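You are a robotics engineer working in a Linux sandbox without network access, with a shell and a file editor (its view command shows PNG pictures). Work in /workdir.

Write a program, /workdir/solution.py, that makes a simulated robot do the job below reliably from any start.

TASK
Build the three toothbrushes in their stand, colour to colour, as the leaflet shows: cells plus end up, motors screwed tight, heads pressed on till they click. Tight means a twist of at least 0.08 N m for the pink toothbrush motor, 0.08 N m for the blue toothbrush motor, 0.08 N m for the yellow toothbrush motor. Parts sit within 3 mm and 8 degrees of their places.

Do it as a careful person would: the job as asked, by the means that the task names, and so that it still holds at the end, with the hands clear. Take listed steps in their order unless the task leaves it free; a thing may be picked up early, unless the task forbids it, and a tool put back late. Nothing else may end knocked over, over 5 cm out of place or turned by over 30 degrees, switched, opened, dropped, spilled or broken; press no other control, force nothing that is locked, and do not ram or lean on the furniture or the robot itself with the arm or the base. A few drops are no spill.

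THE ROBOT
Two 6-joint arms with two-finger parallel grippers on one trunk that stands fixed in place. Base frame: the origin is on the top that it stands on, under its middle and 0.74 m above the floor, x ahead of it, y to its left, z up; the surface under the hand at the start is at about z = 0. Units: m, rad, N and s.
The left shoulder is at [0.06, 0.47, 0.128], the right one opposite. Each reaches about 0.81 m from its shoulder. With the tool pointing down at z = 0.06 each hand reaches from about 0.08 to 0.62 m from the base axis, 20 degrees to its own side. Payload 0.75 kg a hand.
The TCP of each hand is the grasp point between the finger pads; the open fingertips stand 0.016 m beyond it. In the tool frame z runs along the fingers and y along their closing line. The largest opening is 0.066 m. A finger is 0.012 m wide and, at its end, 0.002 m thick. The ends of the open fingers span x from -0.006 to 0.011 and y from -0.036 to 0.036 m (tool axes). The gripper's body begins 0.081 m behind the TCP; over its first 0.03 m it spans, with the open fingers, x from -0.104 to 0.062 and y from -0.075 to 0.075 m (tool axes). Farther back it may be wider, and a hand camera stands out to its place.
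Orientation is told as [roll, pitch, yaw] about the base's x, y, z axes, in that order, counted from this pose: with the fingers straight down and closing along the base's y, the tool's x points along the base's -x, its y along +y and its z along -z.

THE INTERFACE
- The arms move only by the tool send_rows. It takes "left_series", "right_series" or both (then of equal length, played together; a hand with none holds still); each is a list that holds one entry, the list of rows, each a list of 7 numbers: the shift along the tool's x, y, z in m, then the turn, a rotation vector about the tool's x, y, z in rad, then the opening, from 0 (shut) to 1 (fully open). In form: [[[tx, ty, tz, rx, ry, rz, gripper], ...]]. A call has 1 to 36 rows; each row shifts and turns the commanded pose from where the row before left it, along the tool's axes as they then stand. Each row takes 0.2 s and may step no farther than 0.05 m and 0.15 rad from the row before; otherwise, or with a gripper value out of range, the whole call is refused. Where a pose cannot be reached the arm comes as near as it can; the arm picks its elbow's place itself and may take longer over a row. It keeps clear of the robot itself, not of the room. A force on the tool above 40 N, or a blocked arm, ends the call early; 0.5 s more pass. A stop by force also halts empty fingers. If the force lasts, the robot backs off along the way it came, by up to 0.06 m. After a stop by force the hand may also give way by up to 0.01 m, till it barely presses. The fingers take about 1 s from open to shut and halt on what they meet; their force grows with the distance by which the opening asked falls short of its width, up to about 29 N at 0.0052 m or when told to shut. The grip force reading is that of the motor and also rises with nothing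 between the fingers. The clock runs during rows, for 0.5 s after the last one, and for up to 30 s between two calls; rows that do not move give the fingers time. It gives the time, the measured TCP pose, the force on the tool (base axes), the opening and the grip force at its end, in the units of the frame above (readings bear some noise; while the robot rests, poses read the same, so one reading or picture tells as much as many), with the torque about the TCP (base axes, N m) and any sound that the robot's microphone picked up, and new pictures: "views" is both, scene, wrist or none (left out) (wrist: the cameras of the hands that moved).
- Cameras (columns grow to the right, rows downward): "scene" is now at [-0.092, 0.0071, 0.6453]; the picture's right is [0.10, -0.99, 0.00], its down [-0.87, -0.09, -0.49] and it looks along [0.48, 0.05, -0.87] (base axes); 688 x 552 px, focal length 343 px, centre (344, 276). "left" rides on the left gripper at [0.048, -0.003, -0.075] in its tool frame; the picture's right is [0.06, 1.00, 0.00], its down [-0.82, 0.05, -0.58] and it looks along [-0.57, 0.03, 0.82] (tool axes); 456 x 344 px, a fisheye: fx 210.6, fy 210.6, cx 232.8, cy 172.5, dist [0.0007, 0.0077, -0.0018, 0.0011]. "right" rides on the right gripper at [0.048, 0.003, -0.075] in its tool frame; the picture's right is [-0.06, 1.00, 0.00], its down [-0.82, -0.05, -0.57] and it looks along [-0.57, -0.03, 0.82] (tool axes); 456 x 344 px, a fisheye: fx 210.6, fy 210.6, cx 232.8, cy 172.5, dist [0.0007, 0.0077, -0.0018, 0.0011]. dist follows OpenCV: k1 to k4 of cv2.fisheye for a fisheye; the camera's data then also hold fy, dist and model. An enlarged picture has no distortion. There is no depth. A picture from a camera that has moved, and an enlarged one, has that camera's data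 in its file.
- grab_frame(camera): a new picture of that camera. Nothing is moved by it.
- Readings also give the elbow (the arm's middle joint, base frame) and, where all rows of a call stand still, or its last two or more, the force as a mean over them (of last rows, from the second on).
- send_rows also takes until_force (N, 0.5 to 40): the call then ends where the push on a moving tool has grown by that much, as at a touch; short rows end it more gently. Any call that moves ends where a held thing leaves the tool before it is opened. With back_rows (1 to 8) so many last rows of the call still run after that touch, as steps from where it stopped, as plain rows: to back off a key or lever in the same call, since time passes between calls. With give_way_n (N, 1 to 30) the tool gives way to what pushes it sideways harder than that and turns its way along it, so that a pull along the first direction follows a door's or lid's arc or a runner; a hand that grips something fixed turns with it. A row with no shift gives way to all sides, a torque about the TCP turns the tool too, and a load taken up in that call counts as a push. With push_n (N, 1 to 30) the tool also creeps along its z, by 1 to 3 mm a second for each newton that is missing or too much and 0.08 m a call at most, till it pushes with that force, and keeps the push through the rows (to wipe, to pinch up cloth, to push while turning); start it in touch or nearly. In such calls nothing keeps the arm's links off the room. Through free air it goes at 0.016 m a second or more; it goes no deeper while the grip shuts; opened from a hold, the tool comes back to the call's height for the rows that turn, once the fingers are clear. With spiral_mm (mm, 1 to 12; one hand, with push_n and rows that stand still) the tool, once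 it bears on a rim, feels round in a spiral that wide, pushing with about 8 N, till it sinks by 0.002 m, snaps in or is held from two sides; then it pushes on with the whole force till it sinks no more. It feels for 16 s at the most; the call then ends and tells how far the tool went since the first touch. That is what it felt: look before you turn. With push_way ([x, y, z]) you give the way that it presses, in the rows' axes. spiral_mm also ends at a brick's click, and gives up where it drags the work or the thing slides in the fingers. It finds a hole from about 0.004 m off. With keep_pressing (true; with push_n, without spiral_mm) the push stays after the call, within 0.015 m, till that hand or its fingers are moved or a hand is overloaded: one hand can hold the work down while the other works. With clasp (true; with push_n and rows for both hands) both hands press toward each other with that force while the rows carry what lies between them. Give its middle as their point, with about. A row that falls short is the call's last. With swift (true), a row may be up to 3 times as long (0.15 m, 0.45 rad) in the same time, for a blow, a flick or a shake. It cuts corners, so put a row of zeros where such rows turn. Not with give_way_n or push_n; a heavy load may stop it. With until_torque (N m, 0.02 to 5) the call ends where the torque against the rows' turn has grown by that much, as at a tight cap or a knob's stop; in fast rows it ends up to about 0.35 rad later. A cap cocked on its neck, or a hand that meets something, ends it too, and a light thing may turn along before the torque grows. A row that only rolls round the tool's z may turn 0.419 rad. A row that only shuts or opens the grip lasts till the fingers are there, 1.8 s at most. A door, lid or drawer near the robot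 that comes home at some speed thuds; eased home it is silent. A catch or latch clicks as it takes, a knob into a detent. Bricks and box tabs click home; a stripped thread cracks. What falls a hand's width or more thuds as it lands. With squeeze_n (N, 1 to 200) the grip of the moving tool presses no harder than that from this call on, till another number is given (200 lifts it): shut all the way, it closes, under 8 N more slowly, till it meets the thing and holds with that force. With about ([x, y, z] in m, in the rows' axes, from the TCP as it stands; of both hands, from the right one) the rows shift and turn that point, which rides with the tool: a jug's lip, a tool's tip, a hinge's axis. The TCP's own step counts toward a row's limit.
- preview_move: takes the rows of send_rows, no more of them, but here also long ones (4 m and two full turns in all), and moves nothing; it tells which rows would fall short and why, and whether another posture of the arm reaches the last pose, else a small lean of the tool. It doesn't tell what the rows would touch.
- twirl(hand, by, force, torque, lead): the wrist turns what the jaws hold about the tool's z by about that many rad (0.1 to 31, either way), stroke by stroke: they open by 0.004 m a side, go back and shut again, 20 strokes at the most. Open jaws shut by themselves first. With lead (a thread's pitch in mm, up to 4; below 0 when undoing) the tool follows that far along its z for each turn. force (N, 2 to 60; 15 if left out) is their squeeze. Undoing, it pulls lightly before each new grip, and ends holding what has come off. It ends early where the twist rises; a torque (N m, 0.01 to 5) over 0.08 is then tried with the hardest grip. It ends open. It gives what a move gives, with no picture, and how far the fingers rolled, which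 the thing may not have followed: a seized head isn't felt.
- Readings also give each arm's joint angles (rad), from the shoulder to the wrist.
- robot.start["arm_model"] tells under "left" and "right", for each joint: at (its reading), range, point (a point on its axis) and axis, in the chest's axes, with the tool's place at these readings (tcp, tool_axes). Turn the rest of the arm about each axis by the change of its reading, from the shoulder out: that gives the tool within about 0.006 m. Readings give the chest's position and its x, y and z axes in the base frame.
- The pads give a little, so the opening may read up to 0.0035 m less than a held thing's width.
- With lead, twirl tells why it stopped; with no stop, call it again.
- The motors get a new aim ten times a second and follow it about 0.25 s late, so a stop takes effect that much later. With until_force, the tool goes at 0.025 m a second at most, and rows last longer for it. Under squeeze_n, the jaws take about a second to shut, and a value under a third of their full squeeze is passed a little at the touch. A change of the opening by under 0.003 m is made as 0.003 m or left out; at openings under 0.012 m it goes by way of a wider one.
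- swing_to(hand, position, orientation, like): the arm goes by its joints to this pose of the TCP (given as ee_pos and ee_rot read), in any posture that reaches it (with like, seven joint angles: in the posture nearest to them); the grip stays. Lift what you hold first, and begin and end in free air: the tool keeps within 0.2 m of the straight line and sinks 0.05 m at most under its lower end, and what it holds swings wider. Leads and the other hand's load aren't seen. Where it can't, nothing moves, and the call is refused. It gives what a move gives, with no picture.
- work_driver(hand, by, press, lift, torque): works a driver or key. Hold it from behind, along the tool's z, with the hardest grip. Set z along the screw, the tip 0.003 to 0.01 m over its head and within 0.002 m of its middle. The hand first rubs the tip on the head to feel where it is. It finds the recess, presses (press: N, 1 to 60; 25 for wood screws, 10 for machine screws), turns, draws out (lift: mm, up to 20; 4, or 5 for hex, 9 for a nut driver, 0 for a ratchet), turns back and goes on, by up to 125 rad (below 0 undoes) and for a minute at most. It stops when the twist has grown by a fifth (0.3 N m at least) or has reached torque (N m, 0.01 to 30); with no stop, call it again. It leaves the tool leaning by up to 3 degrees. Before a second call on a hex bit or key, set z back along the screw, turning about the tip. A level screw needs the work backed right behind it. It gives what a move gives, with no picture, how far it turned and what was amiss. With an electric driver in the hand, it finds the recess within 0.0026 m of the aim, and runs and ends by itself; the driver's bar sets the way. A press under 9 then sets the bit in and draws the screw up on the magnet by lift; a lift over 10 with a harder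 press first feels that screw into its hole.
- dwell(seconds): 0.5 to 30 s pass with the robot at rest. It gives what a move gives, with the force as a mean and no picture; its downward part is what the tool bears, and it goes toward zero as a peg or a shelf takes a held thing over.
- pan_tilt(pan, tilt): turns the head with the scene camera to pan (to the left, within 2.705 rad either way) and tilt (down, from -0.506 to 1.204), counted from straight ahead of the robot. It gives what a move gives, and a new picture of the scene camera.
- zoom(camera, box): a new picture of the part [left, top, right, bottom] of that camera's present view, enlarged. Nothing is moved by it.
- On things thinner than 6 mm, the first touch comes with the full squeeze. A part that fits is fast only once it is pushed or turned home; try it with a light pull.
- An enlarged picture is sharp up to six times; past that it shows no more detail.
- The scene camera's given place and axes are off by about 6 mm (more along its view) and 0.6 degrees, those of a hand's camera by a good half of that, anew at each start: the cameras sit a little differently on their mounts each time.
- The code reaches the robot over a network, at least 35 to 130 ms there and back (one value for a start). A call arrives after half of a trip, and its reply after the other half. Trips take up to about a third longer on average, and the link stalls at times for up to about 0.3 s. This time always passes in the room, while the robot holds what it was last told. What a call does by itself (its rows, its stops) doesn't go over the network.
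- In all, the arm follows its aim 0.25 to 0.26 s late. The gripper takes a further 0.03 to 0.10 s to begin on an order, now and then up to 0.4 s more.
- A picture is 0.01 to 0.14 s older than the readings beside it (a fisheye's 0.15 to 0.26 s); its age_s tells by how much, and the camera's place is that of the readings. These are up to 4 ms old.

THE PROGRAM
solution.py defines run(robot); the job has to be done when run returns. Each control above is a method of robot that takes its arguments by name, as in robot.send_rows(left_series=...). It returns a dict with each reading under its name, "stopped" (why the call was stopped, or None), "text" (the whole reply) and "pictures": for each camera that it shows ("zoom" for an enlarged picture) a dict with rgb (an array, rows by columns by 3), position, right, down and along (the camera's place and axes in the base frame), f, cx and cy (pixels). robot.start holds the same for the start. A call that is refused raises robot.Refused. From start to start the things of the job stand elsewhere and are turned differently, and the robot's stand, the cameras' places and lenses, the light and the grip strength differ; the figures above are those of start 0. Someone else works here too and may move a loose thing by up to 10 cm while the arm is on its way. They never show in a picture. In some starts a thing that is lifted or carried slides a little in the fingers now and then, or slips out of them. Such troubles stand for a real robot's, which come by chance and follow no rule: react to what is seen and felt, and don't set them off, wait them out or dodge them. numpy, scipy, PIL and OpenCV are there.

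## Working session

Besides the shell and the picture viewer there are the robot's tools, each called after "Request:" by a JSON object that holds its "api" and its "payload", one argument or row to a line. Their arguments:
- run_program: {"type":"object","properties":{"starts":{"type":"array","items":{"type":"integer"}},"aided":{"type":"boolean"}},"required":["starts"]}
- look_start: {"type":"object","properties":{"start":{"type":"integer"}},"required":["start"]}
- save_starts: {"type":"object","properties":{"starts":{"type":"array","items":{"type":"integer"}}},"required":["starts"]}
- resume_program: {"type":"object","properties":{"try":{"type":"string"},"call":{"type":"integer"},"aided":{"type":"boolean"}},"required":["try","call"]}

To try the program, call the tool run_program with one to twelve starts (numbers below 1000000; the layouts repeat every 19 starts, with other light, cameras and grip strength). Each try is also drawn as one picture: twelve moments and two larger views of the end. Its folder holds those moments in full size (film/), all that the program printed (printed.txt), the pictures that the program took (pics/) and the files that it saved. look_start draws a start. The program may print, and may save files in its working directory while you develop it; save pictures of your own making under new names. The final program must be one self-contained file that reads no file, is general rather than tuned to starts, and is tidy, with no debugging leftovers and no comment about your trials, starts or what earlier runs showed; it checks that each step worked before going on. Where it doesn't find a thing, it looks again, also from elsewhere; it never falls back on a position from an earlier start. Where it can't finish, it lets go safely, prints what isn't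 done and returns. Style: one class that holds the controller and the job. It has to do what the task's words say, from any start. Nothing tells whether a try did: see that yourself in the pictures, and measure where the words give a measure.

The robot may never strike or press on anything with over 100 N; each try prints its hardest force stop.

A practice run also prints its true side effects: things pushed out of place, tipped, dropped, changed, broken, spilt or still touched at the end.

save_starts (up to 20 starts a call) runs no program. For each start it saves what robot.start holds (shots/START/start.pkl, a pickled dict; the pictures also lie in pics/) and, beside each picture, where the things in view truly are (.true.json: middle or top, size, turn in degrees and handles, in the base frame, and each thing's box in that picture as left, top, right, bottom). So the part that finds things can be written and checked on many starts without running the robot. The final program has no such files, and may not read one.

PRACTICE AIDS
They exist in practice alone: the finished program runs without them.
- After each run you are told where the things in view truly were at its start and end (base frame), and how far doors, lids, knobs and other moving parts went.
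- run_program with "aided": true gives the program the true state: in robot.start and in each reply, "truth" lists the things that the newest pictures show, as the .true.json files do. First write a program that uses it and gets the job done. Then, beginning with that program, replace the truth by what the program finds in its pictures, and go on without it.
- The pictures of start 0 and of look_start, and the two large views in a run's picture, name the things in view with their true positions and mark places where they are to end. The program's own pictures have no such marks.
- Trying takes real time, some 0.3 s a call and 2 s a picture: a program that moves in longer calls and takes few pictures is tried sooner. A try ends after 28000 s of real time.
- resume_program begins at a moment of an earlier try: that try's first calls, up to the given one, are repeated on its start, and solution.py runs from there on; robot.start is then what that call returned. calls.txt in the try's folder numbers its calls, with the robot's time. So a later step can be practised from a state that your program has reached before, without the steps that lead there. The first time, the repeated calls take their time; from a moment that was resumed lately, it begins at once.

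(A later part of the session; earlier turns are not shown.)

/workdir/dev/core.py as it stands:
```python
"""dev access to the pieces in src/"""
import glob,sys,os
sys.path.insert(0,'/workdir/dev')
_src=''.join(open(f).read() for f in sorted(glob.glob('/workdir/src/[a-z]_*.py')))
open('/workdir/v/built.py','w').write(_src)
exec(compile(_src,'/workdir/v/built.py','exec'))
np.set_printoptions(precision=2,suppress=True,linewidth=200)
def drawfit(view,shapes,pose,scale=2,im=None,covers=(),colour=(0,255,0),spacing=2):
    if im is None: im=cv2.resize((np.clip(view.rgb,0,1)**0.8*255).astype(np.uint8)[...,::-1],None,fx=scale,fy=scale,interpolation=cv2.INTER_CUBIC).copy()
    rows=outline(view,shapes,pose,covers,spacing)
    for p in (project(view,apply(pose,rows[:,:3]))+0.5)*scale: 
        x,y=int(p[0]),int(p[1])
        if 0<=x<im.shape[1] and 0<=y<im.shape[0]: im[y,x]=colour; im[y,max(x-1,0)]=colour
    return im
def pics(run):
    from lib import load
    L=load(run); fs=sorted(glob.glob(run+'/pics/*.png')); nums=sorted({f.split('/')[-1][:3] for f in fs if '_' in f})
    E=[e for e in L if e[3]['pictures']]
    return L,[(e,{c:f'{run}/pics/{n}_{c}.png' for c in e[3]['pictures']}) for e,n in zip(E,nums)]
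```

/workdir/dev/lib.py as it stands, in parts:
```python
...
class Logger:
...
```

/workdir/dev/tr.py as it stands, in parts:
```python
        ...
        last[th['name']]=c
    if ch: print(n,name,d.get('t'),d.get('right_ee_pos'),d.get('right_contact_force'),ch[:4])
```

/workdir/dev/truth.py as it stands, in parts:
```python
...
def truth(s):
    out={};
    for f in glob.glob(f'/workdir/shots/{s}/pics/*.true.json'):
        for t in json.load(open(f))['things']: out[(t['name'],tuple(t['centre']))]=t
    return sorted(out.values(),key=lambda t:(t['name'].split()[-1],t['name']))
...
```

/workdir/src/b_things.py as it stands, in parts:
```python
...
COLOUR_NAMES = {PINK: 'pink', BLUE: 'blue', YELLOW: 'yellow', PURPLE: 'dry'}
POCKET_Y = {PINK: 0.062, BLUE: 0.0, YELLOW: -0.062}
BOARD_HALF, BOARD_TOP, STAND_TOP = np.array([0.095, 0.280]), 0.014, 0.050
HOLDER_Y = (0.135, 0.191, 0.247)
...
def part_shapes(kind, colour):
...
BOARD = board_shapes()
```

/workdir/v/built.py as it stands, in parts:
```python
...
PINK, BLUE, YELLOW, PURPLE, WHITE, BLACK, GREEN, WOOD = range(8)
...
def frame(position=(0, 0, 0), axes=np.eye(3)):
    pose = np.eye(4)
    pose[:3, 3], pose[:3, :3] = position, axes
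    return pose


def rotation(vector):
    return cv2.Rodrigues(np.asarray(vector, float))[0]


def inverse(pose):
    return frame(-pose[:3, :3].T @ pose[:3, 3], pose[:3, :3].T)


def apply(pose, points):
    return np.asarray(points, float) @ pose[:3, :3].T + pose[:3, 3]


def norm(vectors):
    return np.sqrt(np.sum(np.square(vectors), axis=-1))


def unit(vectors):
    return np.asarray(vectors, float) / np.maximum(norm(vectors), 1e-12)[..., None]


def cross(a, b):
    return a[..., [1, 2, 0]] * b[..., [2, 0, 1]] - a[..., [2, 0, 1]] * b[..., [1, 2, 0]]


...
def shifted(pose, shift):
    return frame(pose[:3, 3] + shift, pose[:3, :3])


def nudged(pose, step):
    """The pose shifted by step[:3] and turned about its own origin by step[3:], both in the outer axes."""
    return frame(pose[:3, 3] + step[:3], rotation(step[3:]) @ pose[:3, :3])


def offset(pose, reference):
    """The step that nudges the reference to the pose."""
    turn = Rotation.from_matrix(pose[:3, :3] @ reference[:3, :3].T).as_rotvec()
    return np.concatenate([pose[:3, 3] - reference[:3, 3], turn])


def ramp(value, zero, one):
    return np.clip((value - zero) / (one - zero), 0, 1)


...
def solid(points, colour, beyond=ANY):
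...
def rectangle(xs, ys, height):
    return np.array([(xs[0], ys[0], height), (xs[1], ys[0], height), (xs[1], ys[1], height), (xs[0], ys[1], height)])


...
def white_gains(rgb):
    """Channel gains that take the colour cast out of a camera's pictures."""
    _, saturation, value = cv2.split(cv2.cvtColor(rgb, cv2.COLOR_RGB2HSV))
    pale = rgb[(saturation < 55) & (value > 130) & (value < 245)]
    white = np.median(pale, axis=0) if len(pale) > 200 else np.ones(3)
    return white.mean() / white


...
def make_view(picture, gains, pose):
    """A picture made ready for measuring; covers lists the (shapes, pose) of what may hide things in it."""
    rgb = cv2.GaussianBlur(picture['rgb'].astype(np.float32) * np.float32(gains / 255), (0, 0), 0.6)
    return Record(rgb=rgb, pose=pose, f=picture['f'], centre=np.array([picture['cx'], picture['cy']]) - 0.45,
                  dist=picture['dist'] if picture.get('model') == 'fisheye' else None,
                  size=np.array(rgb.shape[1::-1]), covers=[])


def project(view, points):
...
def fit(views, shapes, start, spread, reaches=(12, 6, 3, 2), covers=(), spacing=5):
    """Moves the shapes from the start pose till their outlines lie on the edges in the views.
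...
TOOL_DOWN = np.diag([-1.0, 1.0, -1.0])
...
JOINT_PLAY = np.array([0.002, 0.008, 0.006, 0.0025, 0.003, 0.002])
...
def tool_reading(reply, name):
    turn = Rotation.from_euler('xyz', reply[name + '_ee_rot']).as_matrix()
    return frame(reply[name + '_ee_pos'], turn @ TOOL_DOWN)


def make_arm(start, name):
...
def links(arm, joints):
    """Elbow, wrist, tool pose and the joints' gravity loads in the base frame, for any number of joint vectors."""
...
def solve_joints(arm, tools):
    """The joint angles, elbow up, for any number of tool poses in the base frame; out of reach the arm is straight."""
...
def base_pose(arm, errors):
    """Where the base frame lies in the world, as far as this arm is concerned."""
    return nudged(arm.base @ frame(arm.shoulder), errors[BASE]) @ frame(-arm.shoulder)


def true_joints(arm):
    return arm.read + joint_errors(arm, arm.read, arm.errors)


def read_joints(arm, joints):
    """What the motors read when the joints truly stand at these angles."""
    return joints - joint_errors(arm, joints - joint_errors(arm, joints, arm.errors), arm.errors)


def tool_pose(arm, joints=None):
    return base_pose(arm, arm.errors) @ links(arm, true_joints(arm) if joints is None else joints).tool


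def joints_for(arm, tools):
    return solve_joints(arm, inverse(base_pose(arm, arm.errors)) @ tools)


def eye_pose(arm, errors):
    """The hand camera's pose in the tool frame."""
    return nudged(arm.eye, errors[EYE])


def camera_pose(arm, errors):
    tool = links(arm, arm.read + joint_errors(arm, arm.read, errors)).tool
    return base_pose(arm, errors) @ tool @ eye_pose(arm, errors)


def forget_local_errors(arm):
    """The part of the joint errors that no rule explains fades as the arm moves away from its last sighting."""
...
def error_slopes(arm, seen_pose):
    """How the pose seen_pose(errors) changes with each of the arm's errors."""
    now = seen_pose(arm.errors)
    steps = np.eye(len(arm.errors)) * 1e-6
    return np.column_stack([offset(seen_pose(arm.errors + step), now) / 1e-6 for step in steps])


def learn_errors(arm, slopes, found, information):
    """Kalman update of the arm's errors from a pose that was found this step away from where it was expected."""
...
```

View /workdir/v/a.png

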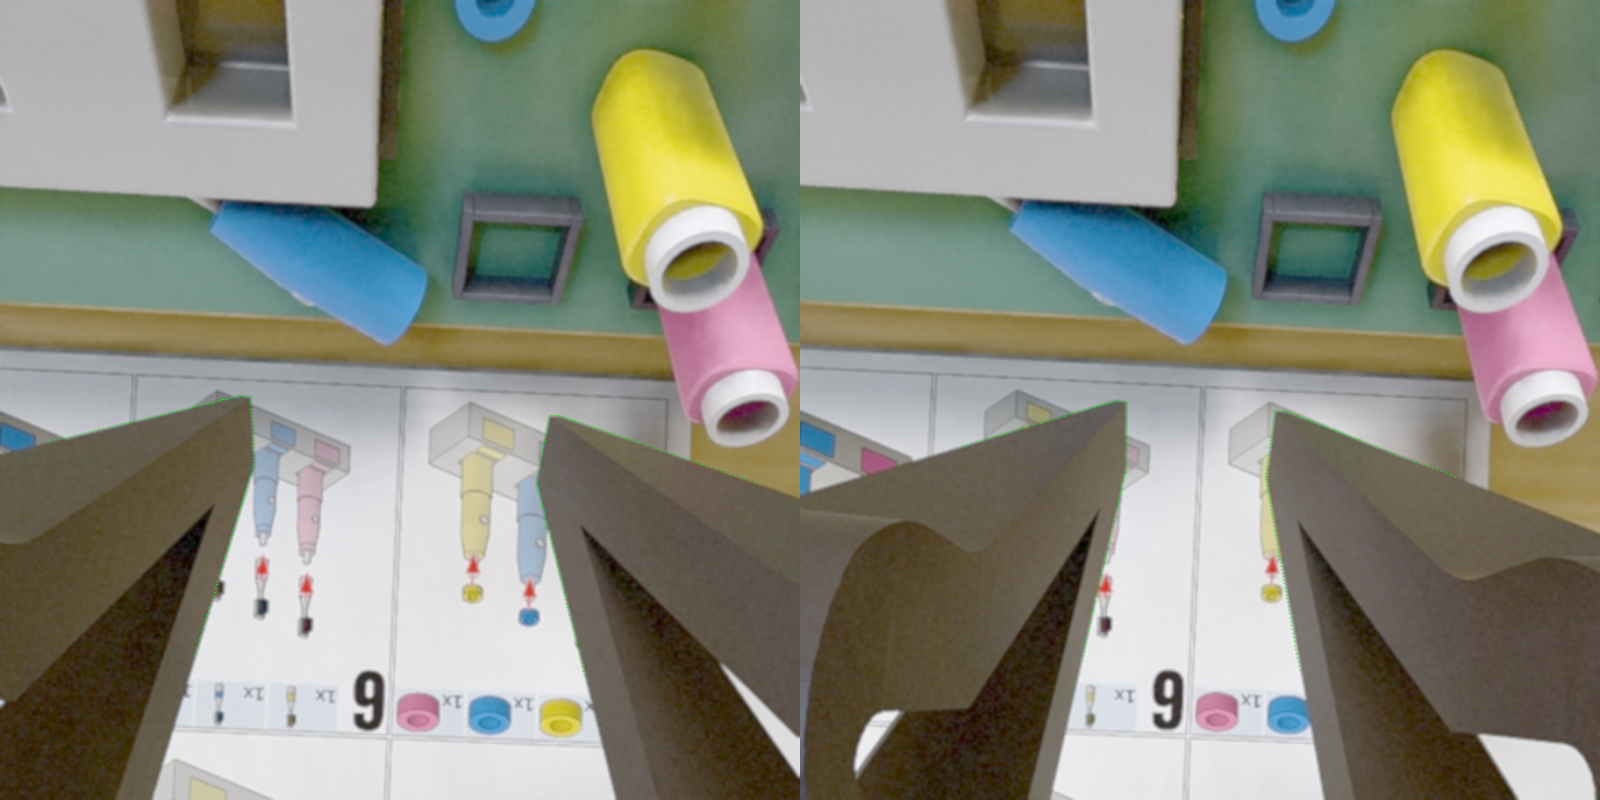

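```bash
cd /workdir; cat > src/e_plan.py <<'E'
# ---------------------------------------------------------------------------------------------------------------------
# The hand, what it must keep clear of, and the choice of grasps and ways

FULL_OPENING, FINGERTIP, PAD_X = 0.066, 0.0152, 0.0034
ELBOW_ROOM = 0.05


def finger_section(z):
    """The spans of a finger along the tool's x and, counted from half the opening, along its y."""
    back = FINGERTIP - z
    return (-0.0016 - 0.354 * back, 0.0084 + 0.198 * back), (0.099 * back, min(0.0015 + 0.473 * back, 0.040))


def finger_shapes(opening, up_to=-0.081):
    corners = np.vstack([rectangle(*finger_section(z), z) for z in (FINGERTIP, up_to)]) + opening / 2 * Y
    return [solid(corners * [1, side, 1], BLACK) for side in (1, -1)]


def hand_balls(opening):
    """Balls that fill the hand, with a margin that grows away from the fingertips; rows of centre and radius."""
    balls = []
    for z in (0.0148, 0.011, 0.006, 0.0, -0.008, -0.018, -0.030, -0.045, -0.063):
        (x0, x1), (y0, y1) = finger_section(z)
        radius = (y1 - y0) / 2
        balls += [(x, side * (opening / 2 + y0 + radius), z, radius + 0.06 * (FINGERTIP - z))
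                  for x in np.linspace(x0 + 0.7 * radius, x1 - 0.7 * radius, 3) for side in (1, -1)]
    balls += [(x, y, -0.096, 0.021) for x in (-0.027, 0, 0.027) for y in np.linspace(-0.063, 0.063, 6)]
    balls += [(0.050, 0, -0.077, 0.021), (-0.052, 0, -0.120, 0.028), (0, 0, -0.14, 0.045), (0, 0, -0.2, 0.05)]
    balls += [(x, y, z, 0.021) for x, z in ((-0.072, -0.104), (-0.090, -0.098), (-0.088, -0.118)) for y in (-0.01, 0.01)]
    return np.array(balls)


def load_balls(part, held):
    """Balls that fill a part which is held at this pose in the tool frame."""
    balls = [(*apply(held, z * Z), radius) for radius, low, high in part.form.bulk
             for z in np.linspace(low + 0.6 * radius, high - 0.6 * radius, 2 + int((high - low) / radius))]
    return np.array(balls)


def prism(pose, half, corner=0.0):
    """An obstacle: a box whose upright edges are rounded by corner."""
    half = np.asarray(half, float)
    return Record(back=inverse(pose), half=half, corner=corner, centre=pose[:3, 3], extent=np.abs(pose[:3, :3]) @ half)


def post(pose, radius, low, high):
    return prism(pose @ frame((low + high) / 2 * Z), (radius, radius, (high - low) / 2), radius)


def part_obstacles(part):
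    return [post(part.pose, *piece) for piece in part.form.bulk]


def board_obstacles():
    obstacles = [prism(frame(), (*BOARD_HALF, BOARD_TOP)), prism(frame(), (0.030, 0.094, STAND_TOP)),
                 prism(frame(), (0.0345, 0.0985, 0.019))]
    for y in HOLDER_Y:
        obstacles += [prism(frame((0.060, y, 0)), (0.015, 0.017, 0.022)), post(frame((-0.030, y, 0)), 0.0115, 0, 0.028),
                      post(frame((0.060, -y, 0)), 0.009, 0, 0.024), post(frame((0, -y, 0)), 0.004, 0, 0.028),
                      post(frame((-0.060, -y, 0)), 0.004, 0, 0.021)]
    return obstacles


def gaps(points, radii, obstacles, most=0.03):
    """How far each ball is from the table and the obstacles, counted up to most."""
    flat, radii = points.reshape(-1, 3), np.broadcast_to(radii, points.shape[:-1]).ravel()
    gap, under = np.minimum(flat[:, 2] - radii, most), flat[:, 2] - radii - most
    for obstacle in obstacles:
        near = np.flatnonzero(under < obstacle.centre[2] + obstacle.extent[2])
        for axis in (1, 0):
            near = near[np.abs(flat[near, axis] - obstacle.centre[axis]) < obstacle.extent[axis] + radii[near] + most]
        if len(near):
            beyond = np.abs(apply(obstacle.back, flat[near])) - obstacle.half
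            corner = beyond[:, :2] + obstacle.corner
            side = norm(np.maximum(corner, 0)) + np.minimum(corner.max(1), 0) - obstacle.corner
            distance = np.hypot(np.maximum(side, 0), np.maximum(beyond[:, 2], 0))
            distance += np.minimum(np.maximum(side, beyond[:, 2]), 0)
            gap[near] = np.minimum(gap[near], distance - radii[near])
    return gap.reshape(points.shape[:-1])


def arm_balls(arm, joints, balls):
    """The centres and radii of the hand's and the forearm's balls in the world, for rows of joint angles."""
    base, parts = base_pose(arm, arm.errors), links(arm, joints)
    hand = balls[:, :3] @ np.swapaxes(parts.tool[:, :3, :3], 1, 2) + parts.tool[:, None, :3, 3]
    forearm = parts.wrist[:, None] + (parts.elbow - parts.wrist)[:, None] * np.linspace(0.2, 1, 5)[:, None]
    return apply(base, np.concatenate([hand, forearm], axis=1)), np.concatenate([balls[:, 3], np.full(5, 0.05)])


def clearance(arm, joints, balls, obstacles):
    return gaps(*arm_balls(arm, joints, balls), obstacles).min(axis=1)


def slack(arm, joints):
    """How far, in rad, each posture is from a joint's end, a straight elbow or wrist, or an elbow that stands out."""
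    low, high = arm.limits[:, 0] + 0.1, arm.limits[:, 1] - 0.1
    low[2], low[4] = arm.lean + 0.25, 0.25
    inside = np.minimum(joints - low, high - joints).min(axis=-1)
    out = -np.sin(joints[..., 1] + arm.lean) * arm.lengths[0] * np.sin(joints[..., 0])
    return np.minimum(inside, (ELBOW_ROOM - out) / arm.lengths[0])


def straight(start, end, step=0.01):
    """Tool poses along the straight way from start to end, both included."""
    change = offset(end, start)
    count = int(np.ceil(max(norm(change[:3]) / step, norm(change[3:]) / (4 * step), 1)))
    return np.array([nudged(start, change * share) for share in np.linspace(0, 1, count + 1)])


def swing(start, end):
    """Joint angles along the even turn of all joints from start to end, both included."""
    return np.linspace(start, end, 2 + int(np.sum(np.abs(end - start) * [50, 50, 40, 20, 20, 12])))


def raised(arm, joints, height):
    """Joint angles that take the tool straight up, drawing it in or out where the arm needs that."""
    start, shoulder = tool_pose(arm, joints), apply(base_pose(arm, arm.errors), arm.shoulder)
    inward = unit((shoulder - start[:3, 3]) * [1, 1, 0])
    for draw in (0, 0.3, -0.3, 0.7, -0.7):
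        way = joints_for(arm, straight(start, shifted(start, height * (Z + draw * inward))))
        if slack(arm, way).min() > min(slack(arm, joints), 0) - 0.05 and np.abs(np.diff(way, axis=0)).max() < 0.3:
            return way
    return joints[None]


def find_way(arm, start, goal, balls, obstacles, rest):
    """The legs of the clearest short way between two postures, or None."""
    ends = clearance(arm, np.array([start, goal]), balls, obstacles)
    heights = tool_pose(arm, np.array([start, goal]))[:, 2, 3]
    best = Record(legs=None, lack=0.008)
    for via in ([], [rest]):
        for level in (heights.min(), *(heights.max() + np.array([0, 0.03, 0.06, 0.10, 0.15]))):
            up, down = raised(arm, start, max(level - heights[0], 0)), raised(arm, goal, max(level - heights[1], 0))
            stops = [up[-1], *via, down[-1]]
            legs = [up, *(swing(a, b) for a, b in zip(stops, stops[1:])), down[::-1]]
            way = np.vstack(legs)
            tools = tool_pose(arm, way)[:, :3, 3]
            gone = np.concatenate([[0], np.cumsum(norm(np.diff(tools, axis=0)) + 0.05 * norm(np.diff(way, axis=0)))])
            wanted = np.minimum(np.minimum(ends[0] + 0.15 * gone, ends[1] + 0.15 * (gone[-1] - gone)), 0.018)
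            lack = np.max(wanted - clearance(arm, way, balls, obstacles))
            if lack < best.lack:
                best = Record(legs=legs, lack=lack)
            if lack < 0.002:
                return legs
    return best.legs


def grasp_pose(form, height, turn, lean):
    """The tool's pose in the part's frame: the pads close across the part's axis at this height."""
    return frame(height * Z, rotation(turn * Z) @ rotation(lean * Y) @ TOOL_DOWN) @ frame((-PAD_X, 0, -form.depth))


def rate_stations(arm, tools, opening, backoff, lift, obstacles):
    """The cost of working at each of these tool poses, coming along the fingers and going straight up, or reverse."""
    ways = [tools]
    for shift in (-tools[:, :3, 2] * backoff[:, None] / 2, -tools[:, :3, 2] * backoff[:, None], lift * Z):
        ways.append(tools.copy())
        ways[-1][:, :3, 3] += shift
    joints = joints_for(arm, np.array(ways))
    room = slack(arm, joints).min(axis=0)
    usable = (room > 0) & (np.ptp(joints, axis=0).max(axis=1) < 0.9) & (tools[:, 2, 2] < 0.1)
    clear = np.full(len(tools), -1.0)
    if usable.any():
        points, radii = arm_balls(arm, joints[:, usable].reshape(-1, 6), hand_balls(opening))
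        gap = gaps(points, radii, obstacles, 0.012)
        gap[:, :18] += 0.002
        clear[usable] = gap.min(axis=1).reshape(len(ways), -1).min(axis=0)
    tilt = np.arccos(np.clip(-tools[:, 2, 2], -1, 1))
    cost = (tilt ** 2 + 2 * tools[:, 2, 1] ** 2 + ramp(room, 0.35, 0) ** 2 + 2 * ramp(clear, 0.011, 0.002) ** 2
            + 0.03 * joints[0, :, 3] ** 2 + 0.02 * joints[0, :, 5] ** 2)
    return np.where(clear > 0.002, cost, np.inf)


def backoff_for(form, height, lean):
    """How far the tool must draw back along its fingers to be clear of the part."""
    return max(0.04, 0.022 + max(form.length - height, 0) * np.cos(lean))


def plan_transfer(arm, part, goal, turns_at_goal, lift, obstacles, grips=None):
    """The cheapest grasp with which the arm can take the part and set it at the goal, turned by one of the angles."""
    form, best = part.form, None
    here = obstacles + part_obstacles(part)
    for height, width, turns_at_part in grips or form.grips:
        leans = np.radians(LEANS)
        grasps = np.array([[grasp_pose(form, height, turn, lean) for turn in turns_at_part] for lean in leans])
        backoff = np.array([backoff_for(form, height, lean) for lean in leans])
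        take = rate_stations(arm, (part.pose @ grasps).reshape(-1, 4, 4), width + 0.013,
                             np.repeat(backoff, len(turns_at_part)), 0.03, here).reshape(grasps.shape[:2])
        pairs = [(i, j, k) for i, j in np.argwhere(np.isfinite(take)) for k in range(len(turns_at_goal))]
        if not pairs:
            continue
        i, j, k = np.array(pairs).T
        totals = np.round((turns_at_part[j] + turns_at_goal[k]) % (2 * np.pi), 4)
        stations, station = np.unique(np.column_stack([i, totals]), axis=0, return_inverse=True)
        tools = np.array([goal @ grasp_pose(form, height, total, leans[int(n)]) for n, total in stations])
        put = rate_stations(arm, tools, width + 0.008, backoff[stations[:, 0].astype(int)], lift, obstacles)
        cost = take[i, j] + put[station.ravel()]
        n = np.argmin(cost)
        if np.isfinite(cost[n]) and (best is None or cost[n] < best.cost):
            best = Record(arm=arm, cost=cost[n], grasp=grasps[i[n], j[n]], width=width, backoff=backoff[i[n]], lift=lift,
                          goal=goal @ frame(axes=rotation(turns_at_goal[k[n]] * Z)), lean=leans[i[n]])
    return best


E
cat >> src/b_things.py <<'E'
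# How the parts are taken and put. bulk: cylinders (radius, from, to) that fill the part; grips: (height on the part,
# width there, turns about its axis); depth: where along the tool's z the part's axis crosses the pads; turns: those
# about its axis at which it fits its place.
ALL_ROUND = np.radians(np.arange(0, 360, 15))
HALF_TURNS = np.array([0, np.pi])
LEANS = (0, 12, -12, 24, -24, 36, -36, 47, -47, 58, -58, 72, -72, 90, -90)
FORMS = {
    'handle': Record(length=0.070, bulk=[(0.0135, 0, 0.062), (0.0095, 0.062, 0.070)], depth=0.009, turns=HALF_TURNS,
                     grips=[(0.050, 0.026, HALF_TURNS), (0.050, 0.023, HALF_TURNS + np.pi / 2)]),
    'cell': Record(length=0.050, bulk=[(0.007, 0, 0.050)], depth=0.011, turns=ALL_ROUND,
                   grips=[(0.041, 0.014, ALL_ROUND)]),
    'motor': Record(length=0.082, bulk=[(0.0126, 0, 0.045), (0.0105, 0.045, 0.060), (0.004, 0.060, 0.082)], depth=0.009,
                    turns=ALL_ROUND, grips=[(0.030, 0.025, ALL_ROUND)]),
    'ring': Record(length=0.008, bulk=[(0.009, 0, 0.008)], depth=0.0135, turns=ALL_ROUND,
                   grips=[(0.0045, 0.018, ALL_ROUND)]),
    'head': Record(length=0.075, bulk=[(0.007, 0, 0.035), (0.0055, 0.035, 0.075)], depth=0.009, turns=np.zeros(1),
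                   grips=[(0.062, 0.011, HALF_TURNS)])}


def make_part(kind, colour):
    return Record(kind=kind, colour=colour, name=f'{COLOUR_NAMES[colour]} {kind}', form=FORMS[kind],
                  shapes=part_shapes(kind, colour), pose=None, placed=False)


E
cat > src/g_control.py <<'E'
# ---------------------------------------------------------------------------------------------------------------------

class ToothbrushBuilder:
    """Finds the parts, moves the arms and builds the toothbrushes step by step as the leaflet shows."""

    def __init__(self, robot):
        self.robot = robot
        self.arms = [make_arm(robot.start, name) for name in ('left', 'right')]
        self.gains = {name: white_gains(picture['rgb']) for name, picture in robot.start['pictures'].items()}
        self.parts = [make_part(kind, PURPLE if kind == 'cell' else colour) for kind in FORMS for colour in POCKET_Y]
        self.fixtures = board_obstacles()
        self.surroundings = []
        self.note(robot.start)

    # Moving ----------------------------------------------------------------------------------------------------------

    def note(self, reply):
        for arm in self.arms:
            arm.read = solve_joints(arm, tool_reading(reply, arm.name))
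            arm.opening = reply[arm.name + '_opening']
        return reply

    def obstacles(self, arm, without=()):
        """All that this arm must keep clear of: board, parts, surroundings, the camera mast and the other arm."""
        found = self.fixtures + self.surroundings
        found += [post(base_pose(arm, arm.errors), radius, 0, height) for radius, height in ((0.05, 0.03), (0.03, 0.7))]
        for part in self.parts:
            if part.pose is not None and not any(part is other for other in without):
                found += part_obstacles(part)
        other = next(other for other in self.arms if other is not arm)
        return found + [prism(tool_pose(other) @ frame((-0.02, 0, -0.11)), (0.09, 0.08, 0.13), 0.04)]

    def align_aim(self, arm):
        """Gives the arm an absolute aim where it stands, after which its rows can be reckoned exactly."""
        arm.way = np.zeros(6)
        arm.aim = arm.read
        tool = links(arm, arm.aim).tool
        self.note(self.robot.swing_to(hand=arm.name, position=tool[:3, 3].tolist(), orientation=Rotation.from_matrix(
            tool[:3, :3] @ TOOL_DOWN).as_euler('xyz').tolist()))

    def send(self, arm, rows, **options):
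        reply = self.note(self.robot.send_rows(**{arm.name + '_series': [rows]}, **options))
        if reply['stopped']:
            arm.aim = arm.read
        return reply

    def rows_along(self, arm, way, pace):
        """Rows that lead the arm through these true joint angles; each joint's aim runs ahead by its friction's play."""
        way = np.vstack([arm.read, read_joints(arm, way)])
        tools = links(arm, way).tool
        steps = np.array([offset(b, a) for a, b in zip(tools, tools[1:])])
        gone = np.cumsum([0, *np.maximum(norm(steps[:, :3]) / pace, norm(steps[:, 3:]) / min(6 * pace, 0.12)) + 1e-9])
        count = int(np.ceil(gone[-1]))
        marks = np.linspace(0, gone[-1], count + 1)
        if count > 2:
            marks = np.concatenate([[0, marks[1] / 3], marks[1:-1], [marks[-1] - marks[1] / 3, marks[-1]]])
        way = np.column_stack([np.interp(marks, gone, angles) for angles in way.T])
        rows, turned = [], arm.read
        for joints in way[1:]:
            moving = np.abs(joints - turned) > 0.2 * JOINT_PLAY.clip(max=0.003)
            arm.way, turned = np.where(moving, np.sign(joints - turned), arm.way), np.where(moving, joints, turned)
            aim = joints + arm.droop + JOINT_PLAY * arm.way
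            step = offset(inverse(links(arm, arm.aim).tool) @ links(arm, aim).tool, np.eye(4))
            rows.append([*step.tolist(), arm.grip])
            arm.aim = aim
        return rows

    def follow(self, arm, legs, pace=0.035, still=0, touching=False, **options):
        """Moves along the legs, each a sequence of true joint angles; gives the last reply."""
        if arm.aim is None:
            arm.aim = arm.read + arm.droop
        rows, read = [], arm.read
        for leg in legs:
            rows += self.rows_along(arm, leg, pace)
            arm.read = read_joints(arm, leg[-1])
        rows, arm.read = rows + [[0.0] * 6 + [arm.grip]] * still, read
        for first in range(0, len(rows), 36):
            reply = self.send(arm, rows[first:first + 36], **options)
            if reply['stopped']:
                return reply
        if not touching:
            arm.droop = np.clip(arm.aim - arm.read - JOINT_PLAY * arm.way, -0.03, 0.03)
        return reply

    def slide(self, arm, tool, pace=0.015, **options):
        return self.follow(arm, [joints_for(arm, straight(tool_pose(arm), tool)[1:])], pace, **options)

    def settle(self, arm, tool, point=FINGERTIP * Z, within=0.0005, tries=5):
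        """Corrects the arm's rest till this point of the tool is where it should be; gives the miss across."""
        for attempt in range(tries + 1):
            miss = apply(tool_pose(arm), point) - apply(tool, point)
            if attempt == tries or (norm(miss[:2]) < within and abs(miss[2]) < 2 * within):
                return norm(miss[:2])
            self.slide(arm, tool)

    def set_grip(self, arm, opening, **options):
        arm.grip = float(np.clip(opening / FULL_OPENING, 0, 1))
        return self.send(arm, [[0.0] * 6 + [arm.grip]], **options)

    def rest_joints(self, arm):
        """A posture beside the work, from which the hand camera overlooks the arm's own side."""
        axes = rotation(-arm.side * 0.5 * Z) @ TOOL_DOWN
        return solve_joints(arm, frame(arm.shoulder * [1, 1, 0] + [0.17, -arm.side * 0.24, 0.20], axes))

    def travel(self, arm, goal, without=(), still=0):
        """Takes the arm round all obstacles to these true joint angles; tells whether it got there."""
        balls = hand_balls(max(arm.opening, arm.grip * FULL_OPENING))
        if arm.load:
            balls = np.vstack([balls, load_balls(arm.load.part, arm.load.pose)])
        legs = find_way(arm, true_joints(arm), goal, balls, self.obstacles(arm, without), self.rest_joints(arm))
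        if legs is None:
            return False
        legs = [leg for leg in legs if np.abs(leg[-1] - leg[0]).max() > 0.002] or [goal[None]]
        return not self.follow(arm, legs, still=still)['stopped']

    # Seeing ----------------------------------------------------------------------------------------------------------

    def snap(self, arm, centre_on=None):
        """Takes the hand camera's picture and, given points of the world, an enlarged one of them too."""
        picture = self.robot.grab_frame(camera=arm.name)['pictures'][arm.name]
        views = [make_view(picture, self.gains[arm.name], camera_pose(arm, arm.errors))]
        if centre_on is not None:
            pixels = project(views[0], centre_on)
            half = np.clip(np.ptp(pixels, axis=0).max() / 2 + 12, 45, 110)
            middle = np.clip((pixels.min(0) + pixels.max(0)) / 2, half, views[0].size - half)
            box = [int(value) for value in (*(middle - half), *(middle + half))]
            picture = self.robot.zoom(camera=arm.name, box=box)['pictures']['zoom']
            views.append(make_view(picture, self.gains[arm.name], views[0].pose))
        return views

    def pose_views(self, arm, views):
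        hand = [(finger_shapes(arm.opening), tool_pose(arm))]
        for view in views:
            view.pose, view.covers = camera_pose(arm, arm.errors), hand

    def part_covers(self, without=()):
        return [(part.shapes, part.pose) for part in self.parts
                if part.pose is not None and not any(part is other for other in without)]

    def look(self, arm, centre_on=None):
        """Takes pictures with the hand camera and corrects the arm's errors by where the board shows in them."""
        forget_local_errors(arm)
        views = self.snap(arm, centre_on)
        self.pose_views(arm, views)
        expected = views[0].pose
        slopes = error_slopes(arm, lambda errors: expected @ inverse(camera_pose(arm, errors)))
        spread = slopes @ arm.spread @ slopes.T
        reaches = (24, 16, 10, 6, 3) if np.trace(spread[:3, :3]) > 0.005 ** 2 else (8, 4)
        spread = 4 * spread + np.diag([0.001] * 3 + [0.004] * 3) ** 2
        covers = self.part_covers() + ([(arm.load.part.shapes, tool_pose(arm) @ arm.load.pose)] if arm.load else [])
        board = fit(views[:1], BOARD, np.eye(4), spread, reaches, covers)
        board = fit(views, BOARD, board.pose, spread, (3, 2), covers, 7)
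        self.trace('look', arm=arm.name, hits=board.hits, share=board.share, d=offset(board.pose, np.eye(4)) * 1000)
        if board.hits > 40 and board.share > 0.3:
            learn_errors(arm, slopes, offset(board.pose, np.eye(4)), board.information / 2)
            self.pose_views(arm, views)
        return views

    def calibrate_eye(self, arm):
        """Finds where the hand camera sits by the outlines of the fingertips."""
        tips = apply(tool_pose(arm), [(0.02, 0.034, FINGERTIP), (-0.01, -0.034, 0)])
        view = self.snap(arm, tips)[1]
        view.pose = expected = eye_pose(arm, arm.errors)
        shapes = finger_shapes(arm.opening, -0.014)
        for shape in shapes:
            near_tip = shape.ends[:, :, 2].max(axis=1) > 0
            shape.ends, shape.faces = shape.ends[near_tip], shape.faces[near_tip]
        slopes = error_slopes(arm, lambda errors: expected @ inverse(eye_pose(arm, errors)))
        found = fit([view], shapes, np.eye(4), slopes @ arm.spread @ slopes.T, (40, 24, 12, 6, 3, 2))
        self.trace('eye', arm=arm.name, hits=found.hits, share=found.share, d=offset(found.pose, np.eye(4)) * 1000)
        if found.share > 0.4:
            information = np.linalg.inv(np.linalg.inv(found.information + np.eye(6)) + np.eye(6) * 0.0003 ** 2)
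            learn_errors(arm, slopes, offset(found.pose, np.eye(4)), information)
        return found.share > 0.4

    def measure_load(self, arm, views):
        """Finds how the held part sits between the fingers; tells whether it was seen there."""
        tool, load = tool_pose(arm), arm.load
        start = tool @ load.pose
        lever = start[:3, 3] - apply(tool, (PAD_X, 0, FINGERTIP - 0.003))
        axes = np.kron(np.eye(2), tool[:3, :3])
        axes[:3, 3:] = cross(tool[:3, :3].T, lever).T
        spread = axes @ np.diag([0.003, 0.0004, 0.003, 0.015, 0.12, 0.04]) ** 2 @ axes.T
        found = fit(views, load.part.shapes, start, spread, (24, 14, 8, 4, 3, 2), spacing=4)
        self.trace('load', part=load.part.name, hits=found.hits, share=found.share, views=views, shapes=load.part.shapes,
                   pose=found.pose, d=offset(inverse(tool) @ found.pose, load.pose) * 1000)
        if found.share > 0.4:
            load.pose = inverse(tool) @ found.pose
        return found.share > 0.4

E
cat > dev/exp.py <<'E'
"""aided experiment base"""
from core import *
from lib import Logger
import time,pickle
def truth_pose(t,B):
    c=apply(inverse(B),t['centre']); L=t['size'][2]; kind=t['name'].split()[-1]
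    yaw,tilt=np.radians(t['yaw']),np.radians(t['tilt'])
    if t['tilt'] in(0,180): R=rotation(Z*(yaw+np.pi/2))
    else: R=rotation(Z*yaw)@rotation(Y*tilt)
    return frame(c,R)@frame((0.002 if kind=='head' else 0,0,-L/2))
class Exp(ToothbrushBuilder):
    def __init__(s,robot):
        s.log=open('trace.txt','w'); s.t=0; s.npic=0
        super().__init__(Logger(robot))
        hd=[t for t in robot.start['truth'] if 'pink bristled' in t['name']][0]['centre']; s.B=frame((hd[0]+0.002,hd[1]+0.191,0))
        for arm in s.arms: arm.base=inverse(s.B)
        for t in robot.start['truth']:
            kind=t['name'].split()[-1]
            for p in s.parts:
                if p.kind==kind and p.pose is None and (kind=='cell' or t['name'].startswith(COLOUR_NAMES[p.colour])): p.pose=truth_pose(t,s.B); break
        s.surroundings=[prism(frame((0.118,0,0),rotation(Y*0.47))@frame((0.04,0,0.15)),(0.04,0.24,0.15)),post(frame((0.118,-0.421,0)),0.08,0,0.065)]
    def note(s,reply):
        s.t=reply['t']; s.last=reply
        if reply.get('stopped'): s.trace('STOP',why=reply['stopped'])
        return super().note(reply)
    def trace(s,what,views=None,shapes=None,pose=None,**kw):
        f=lambda v:np.array2string(v,precision=1) if isinstance(v,np.ndarray) else f'{v:.3g}' if isinstance(v,float) else str(v)
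        if views:
            s.npic+=1; cv2.imwrite(f'f{s.npic:03d}_{what}.jpg',drawfit(views[-1],shapes,pose,1.5)); kw['pic']=s.npic
        print(f'{s.t:6.1f} #{getattr(s.robot,"_n",0) if hasattr(s,"robot") else 0}',what,' '.join(f'{k}={f(v)}' for k,v in kw.items()),file=s.log,flush=True)
    def part(s,name): return [p for p in s.parts if p.name==name][0]
E
cat > dev/s6.py <<'E'
from exp import *
import pickle,os
os.chdir('/workdir/v')
for s in (0,1,15,12):
    st=pickle.load(open(f'/workdir/shots/{s}/start.pkl','rb'))
    from truth import truth
    st['truth']=truth(s)
    b=Exp(Record(start=st,Refused=Exception))
    for p in b.parts:
        if p.pose is None: continue
        y=POCKET_Y.get(p.colour,0); z={'handle':0.02,'cell':0.05,'motor':0.082,'ring':0.142,'head':0.15}[p.kind]; out=[]
        for arm in b.arms:
            for a in b.arms: a.read=b.rest_joints(a)
            t0=time.time(); r=plan_transfer(arm,p,frame((0,y,z)),p.form.turns,0.04,b.obstacles(arm,[p]))
            out.append(f'{arm.name} '+(f'{r.cost:.2f} lean {np.degrees(r.lean):.0f}' if r else 'none')+f' ({time.time()-t0:.1f}s)')
        print(s,p.name,p.pose[:3,3]*1000,p.pose[:3,2],*out)
E
python3 dev/s6.py
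```

```text
0 pink handle [ 60. 191.  14.] [0. 0. 1.] left 0.52 lean 0 (0.0s) right none (0.0s)
0 blue handle [143.0101 404.4196  12.    ] [-0.7431 -0.6691  0.    ] left none (0.0s) right none (0.0s)
0 yellow handle [ 19. 162.  14.] [0. 0. 1.] left 1.03 lean 12 (0.0s) right none (0.0s)
0 dry cell [-28. 159.  14.] [0. 0. 1.] left 0.41 lean 12 (0.0s) right none (0.0s)
0 dry cell [-30. 191.  14.] [0. 0. 1.] left 0.40 lean 12 (0.0s) right none (0.0s)
0 dry cell [ 23. 235.  14.] [0. 0. 1.] left 0.40 lean 12 (0.0s) right none (0.0s)
0 pink motor [  85.6581 -281.4592   18.4138] [ 0.8376  0.5234 -0.1564] left none (0.0s) right none (0.0s)
0 blue motor [88.77   46.2733 26.    ] [-0.848   0.5299  0.    ] left 5.90 lean -90 (0.0s) right none (0.0s)
0 yellow motor [  76.1041 -191.4756   26.    ] [-0.9781 -0.2079  0.    ] left none (0.0s) right 3.25 lean -90 (0.0s)
0 pink ring [ -42. -166.   14.] [0. 0. 1.] left 2.28 lean 24 (0.0s) right 2.20 lean 24 (0.0s)
0 blue ring [ -4. 119.  14.] [0. 0. 1.] left none (0.0s) right none (0.0s)
0 yellow ring [ -60. -247.   14.] [0. 0. 1.] left none (0.0s) right 1.25 lean 0 (0.0s)
0 pink head [  -0.  -191.    14.5] [0. 0. 1.] left none (0.0s) right none (0.0s)
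0 blue head [  -0.  -247.    14.5] [0. 0. 1.] left none (0.0s) right 1.42 lean 24 (0.0s)
0 yellow head [  -0.  -135.    14.5] [0. 0. 1.] left none (0.0s) right 0.49 lean 0 (0.0s)
1 pink handle [ 60. 191.  14.] [0. 0. 1.] left 0.78 lean 0 (0.0s) right none (0.0s)
1 blue handle [146. 245.   0.] [0. 0. 1.] left none (0.0s) right none (0.0s)
1 yellow handle [59. 78. 14.] [0. 0. 1.] left 0.51 lean 0 (0.0s) right none (0.0s)
1 dry cell [-125.4363   60.9962    7.    ] [ 0.0175 -0.9998  0.    ] left none (0.0s) right none (0.0s)
1 dry cell [ -8. 198.  14.] [0. 0. 1.] left 0.56 lean 12 (0.0s) right none (0.0s)
1 dry cell [-42.9962 309.5637   7.    ] [0.9998 0.0175 0.    ] left 3.43 lean -58 (0.0s) right none (0.0s)
1 pink motor [ 109.217  -264.7547   11.777 ] [-0.7126 -0.6645  0.225 ] left none (0.0s) right none (0.0s)
1 blue motor [105.8594 -73.1228  27.    ] [-0.8746 -0.4848  0.    ] left 3.67 lean -72 (0.0s) right 3.72 lean -72 (0.0s)
1 yellow motor [117.1697 -17.9008  27.    ] [-0.809  -0.5878  0.    ] left 3.96 lean 72 (0.0s) right none (0.0s)
1 pink ring [-89. -78.  14.] [0. 0. 1.] left 1.51 lean 12 (0.0s) right 4.17 lean 24 (0.0s)
1 blue ring [ -48. -224.   14.] [0. 0. 1.] left none (0.0s) right 1.65 lean 12 (0.0s)
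1 yellow ring [ 105. -238.    0.] [0. 0. 1.] left none (0.0s) right none (0.0s)
1 pink head [  -0.  -191.    14.5] [0. 0. 1.] left none (0.0s) right none (0.0s)
1 blue head [  -0.  -247.    14.5] [0. 0. 1.] left none (0.0s) right none (0.0s)
1 yellow head [  -0.  -135.    14.5] [0. 0. 1.] left 0.57 lean -12 (0.0s) right 0.65 lean -12 (0.0s)
15 pink handle [ 60. 191.  14.] [0. 0. 1.] left 0.52 lean 0 (0.0s) right none (0.0s)
15 blue handle [156.1682 259.048   12.    ] [0.0523 0.9986 0.    ] left 2.63 lean 58 (0.0s) right none (0.0s)
15 yellow handle [ 75. -30.  14.] [0. 0. 1.] left 0.53 lean 0 (0.0s) right 0.71 lean 12 (0.0s)
15 dry cell [-60.  12.  14.] [0. 0. 1.] left 0.34 lean 0 (0.0s) right 0.81 lean 24 (0.0s)
15 dry cell [-94. 206.  14.] [0. 0. 1.] left 0.56 lean 12 (0.0s) right none (0.0s)
15 dry cell [-109.  257.    0.] [0. 0. 1.] left 0.79 lean 24 (0.0s) right none (0.0s)
15 pink motor [ 111.7407 -278.02     26.    ] [-0.9205  0.3907  0.    ] left none (0.0s) right 3.92 lean -72 (0.0s)
15 blue motor [  60. -135.   14.] [0. 0. 1.] left 0.75 lean -24 (0.0s) right 1.35 lean 24 (0.0s)
15 yellow motor [  60. -191.   14.] [0. 0. 1.] left 2.69 lean -36 (0.0s) right 0.51 lean 12 (0.0s)
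15 pink ring [-55. 139.  14.] [0. 0. 1.] left 1.11 lean 0 (0.0s) right none (0.0s)
15 blue ring [ -36. -196.   14.] [0. 0. 1.] left 2.26 lean 24 (0.0s) right 2.22 lean 24 (0.0s)
15 yellow ring [ -94. -273.   14.] [0. 0. 1.] left none (0.0s) right 0.93 lean -12 (0.0s)
15 pink head [  -0.  -191.    14.5] [0. 0. 1.] left none (0.0s) right none (0.0s)
15 blue head [  -0.  -247.    14.5] [0. 0. 1.] left none (0.0s) right none (0.0s)
15 yellow head [  -0.  -135.    14.5] [0. 0. 1.] left none (0.0s) right 0.93 lean -24 (0.0s)
12 pink handle [ 19. 201.  14.] [0. 0. 1.] left 0.52 lean 0 (0.0s) right none (0.0s)
12 blue handle [120. 244.   0.] [0. 0. 1.] left 1.35 lean -24 (0.0s) right none (0.0s)
12 yellow handle [ 81. -91.  14.] [0. 0. 1.] left 5.80 lean 47 (0.0s) right 0.61 lean 0 (0.0s)
12 dry cell [ -75. -154.   14.] [0. 0. 1.] left 2.26 lean -47 (0.0s) right 0.39 lean 12 (0.0s)
12 dry cell [-69. 197.  14.] [0. 0. 1.] left 0.37 lean 0 (0.0s) right 1.07 lean -36 (0.0s)
12 dry cell [-62. 309.   7.] [1. 0. 0.] left 3.25 lean -58 (0.0s) right none (0.0s)
12 pink motor [  83.1765 -262.3094   34.6931] [-0.3945 -0.8461 -0.3584] left none (0.0s) right none (0.0s)
12 blue motor [113.4952 -16.4138  26.    ] [-0.9877  0.1564  0.    ] left 2.49 lean -72 (0.0s) right 2.42 lean 72 (0.0s)
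12 yellow motor [  97.6744 -142.2559   26.    ] [-0.6018 -0.7986  0.    ] left none (0.0s) right 2.46 lean 72 (0.0s)
12 pink ring [-109. -110.    0.] [0. 0. 1.] left none (0.0s) right 1.21 lean 0 (0.0s)
12 blue ring [ -60. -191.   14.] [0. 0. 1.] left none (0.0s) right 1.34 lean 0 (0.0s)
12 yellow ring [-117. -237.    0.] [0. 0. 1.] left none (0.0s) right 1.82 lean 12 (0.0s)
12 pink head [  -0.  -191.    14.5] [0. 0. 1.] left none (0.0s) right 2.92 lean -24 (0.0s)
12 blue head [  -0.  -247.    14.5] [0. 0. 1.] left none (0.0s) right 1.15 lean 12 (0.0s)
12 yellow head [  -0.  -135.    14.5] [0. 0. 1.] left none (0.0s) right 0.44 lean 0 (0.0s)
```

```bash
cd /workdir; cat > solution.py <<'E'
import sys; sys.path.insert(0,'/workdir/dev')
from exp import *
def corners(p,pose): return apply(pose,np.vstack([s.points for s in p.shapes]))
class E(Exp):
    def tr(s,name):
        r=s.robot.grab_frame(camera='scene')
        return [(apply(inverse(s.B),t['centre'])*1000).round().tolist()+[t['yaw'],t['tilt']] for t in r['truth'] if t['name'].split()[-1]==name.split()[-1] and (name[0]=='d' or t['name'][0]==name[0]) and abs(t['centre'][0]-s.B[0,3])<0.02 and abs(t['centre'][1]-s.B[1,3])<0.08]
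    def refit(s,p,views,sd):
        f=fit(views,p.shapes,p.pose,np.diag(sd)**2,(16,8,4,3,2),[(BOARD,np.eye(4))]+s.part_covers([p]),4)
        s.trace('refit',views,p.shapes,f.pose,part=p.name,share=f.share,d=offset(f.pose,p.pose)*1000,at=f.pose[:3,3]*1000)
        if f.share>0.35: p.pose=f.pose
    def take(s,p,plan):
        arm=plan.arm; back=frame(-plan.backoff*Z)
        arm.grip=(plan.width+0.013)/FULL_OPENING
        assert s.travel(arm,joints_for(arm,p.pose@plan.grasp@back),still=2)
        views=s.look(arm,corners(p,p.pose)); s.refit(p,views,[.004,.004,.0003,.004,.004,0.05 if p.kind in('handle','head') else 1e-4])
        G=p.pose@plan.grasp
        s.slide(arm,G@back); s.slide(arm,G@frame(-0.004*Z)); s.trace('near',d=offset(tool_pose(arm),G@frame(-0.004*Z))*1000)
        s.slide(arm,G); s.trace('at',d=offset(tool_pose(arm),G)*1000)
        s.settle(arm,G,within=0.0008); s.trace('settled',d=offset(tool_pose(arm),G)*1000)
        r=s.set_grip(arm,0); s.trace('shut',op=arm.opening*1000,f=r[arm.name+'_gripper_force'],d=offset(tool_pose(arm),G)*1000)
        arm.load=Record(part=p,pose=inverse(tool_pose(arm))@p.pose); p.pose=None
        s.slide(arm,shifted(tool_pose(arm),0.03*Z)); s.trace('lifted',op=arm.opening*1000)
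    def put(s,plan,entry,on=None,depth=0.05):
        arm=plan.arm; p=arm.load.part; goal=plan.goal.copy(); goal[2,3]=entry+0.012
        assert s.travel(arm,joints_for(arm,goal@inverse(arm.load.pose)),still=2)
        for k in range(2):
            views=s.look(arm,np.vstack([corners(p,tool_pose(arm)@arm.load.pose),goal[:3,3]-0.025*Z])); s.measure_load(arm,views)
            if on is not None:
                for v in views: v.covers=v.covers+[(p.shapes,tool_pose(arm)@arm.load.pose)]
                s.refit(on,views,[.0005,.0005,.0003,.008,.008,1e-4]); top=apply(on.pose,on.form.length*Z); goal[:2,3]=top[:2]
            s.trace('hover',d=offset(tool_pose(arm)@arm.load.pose,goal)*1000)
            goal[2,3]=entry+0.004; T=goal@inverse(arm.load.pose)
            for j in range(4):
                s.slide(arm,T); d=offset(tool_pose(arm)@arm.load.pose,goal); s.trace('  fix',d=d*1000)
                if norm(d[:2])<0.0004: break
        for j in range(int(depth/0.004)):
            goal[2,3]-=0.004; 
            r=s.descend(arm,goal@inverse(arm.load.pose),T); T=goal@inverse(arm.load.pose)
            d=offset(tool_pose(arm)@arm.load.pose,goal); s.trace('  down',z=(goal[2,3]+d[2])*1000,d=d*1000,F=np.array(r[arm.name+'_contact_force']),snd=r.get('sound'))
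            if d[2]>0.005 or r['stopped']: break
        s.measure_load(arm,s.look(arm,corners(p,tool_pose(arm)@arm.load.pose)))
    def descend(s,arm,T,T0):
        read=arm.read; arm.read=read_joints(arm,joints_for(arm,T0)); rows=s.rows_along(arm,joints_for(arm,T)[None],0.01); arm.read=read
        return s.send(arm,rows)
    def release(s,plan):
        arm=plan.arm; p=arm.load.part; p.pose=tool_pose(arm)@arm.load.pose
        s.slide(arm,tool_pose(arm),touching=True)
        s.set_grip(arm,plan.width+0.008); arm.load=None
        s.slide(arm,tool_pose(arm)@frame(-plan.backoff*Z),still=2)
        s.refit(p,s.look(arm,corners(p,p.pose)),[.001,.001,.006,.02,.02,0.05 if p.kind in('handle','head') else 1e-4]); s.trace('truth',t=s.tr(p.name))
    def plan(s,p,z):
        P=[plan_transfer(a,p,frame((0,-0.062,z)),p.form.turns,0.04,s.obstacles(a,[p])) for a in s.arms]; P=[x for x in P if x]
        if not P: return None
        plan=min(P,key=lambda x:x.cost); s.trace('PLAN',part=p.name,arm=plan.arm.name,lean=np.degrees(plan.lean),cost=plan.cost)
        for a in s.arms:
            if a is not plan.arm and abs(true_joints(a)-s.rest_joints(a)).max()>0.1: assert s.travel(a,s.rest_joints(a))
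        return plan
    def go(s):
        for arm in s.arms: s.align_aim(arm); s.calibrate_eye(arm)
        for arm in s.arms:
            s.follow(arm,[swing(true_joints(arm),s.rest_joints(arm))],still=2); s.look(arm)
        h=s.part('yellow handle'); plan=s.plan(h,0.02); s.take(h,plan); s.put(plan,0.05); s.release(plan)
        c=min([p for p in s.parts if p.kind=='cell' and p.pose is not None],key=lambda p:abs(p.pose[1,3])); top=h.pose[2,3]+0.07
        plan=s.plan(c,top-0.03); s.take(c,plan); s.put(plan,top,h,0.036); s.release(plan)
        m=s.part('yellow motor'); plan=s.plan(m,top); s.take(m,plan); s.put(plan,max(top,c.pose[2,3]+0.05),h,0.04); s.release(plan)
def run(robot):
    E(robot).go()
E
```

```text
(no output)
```

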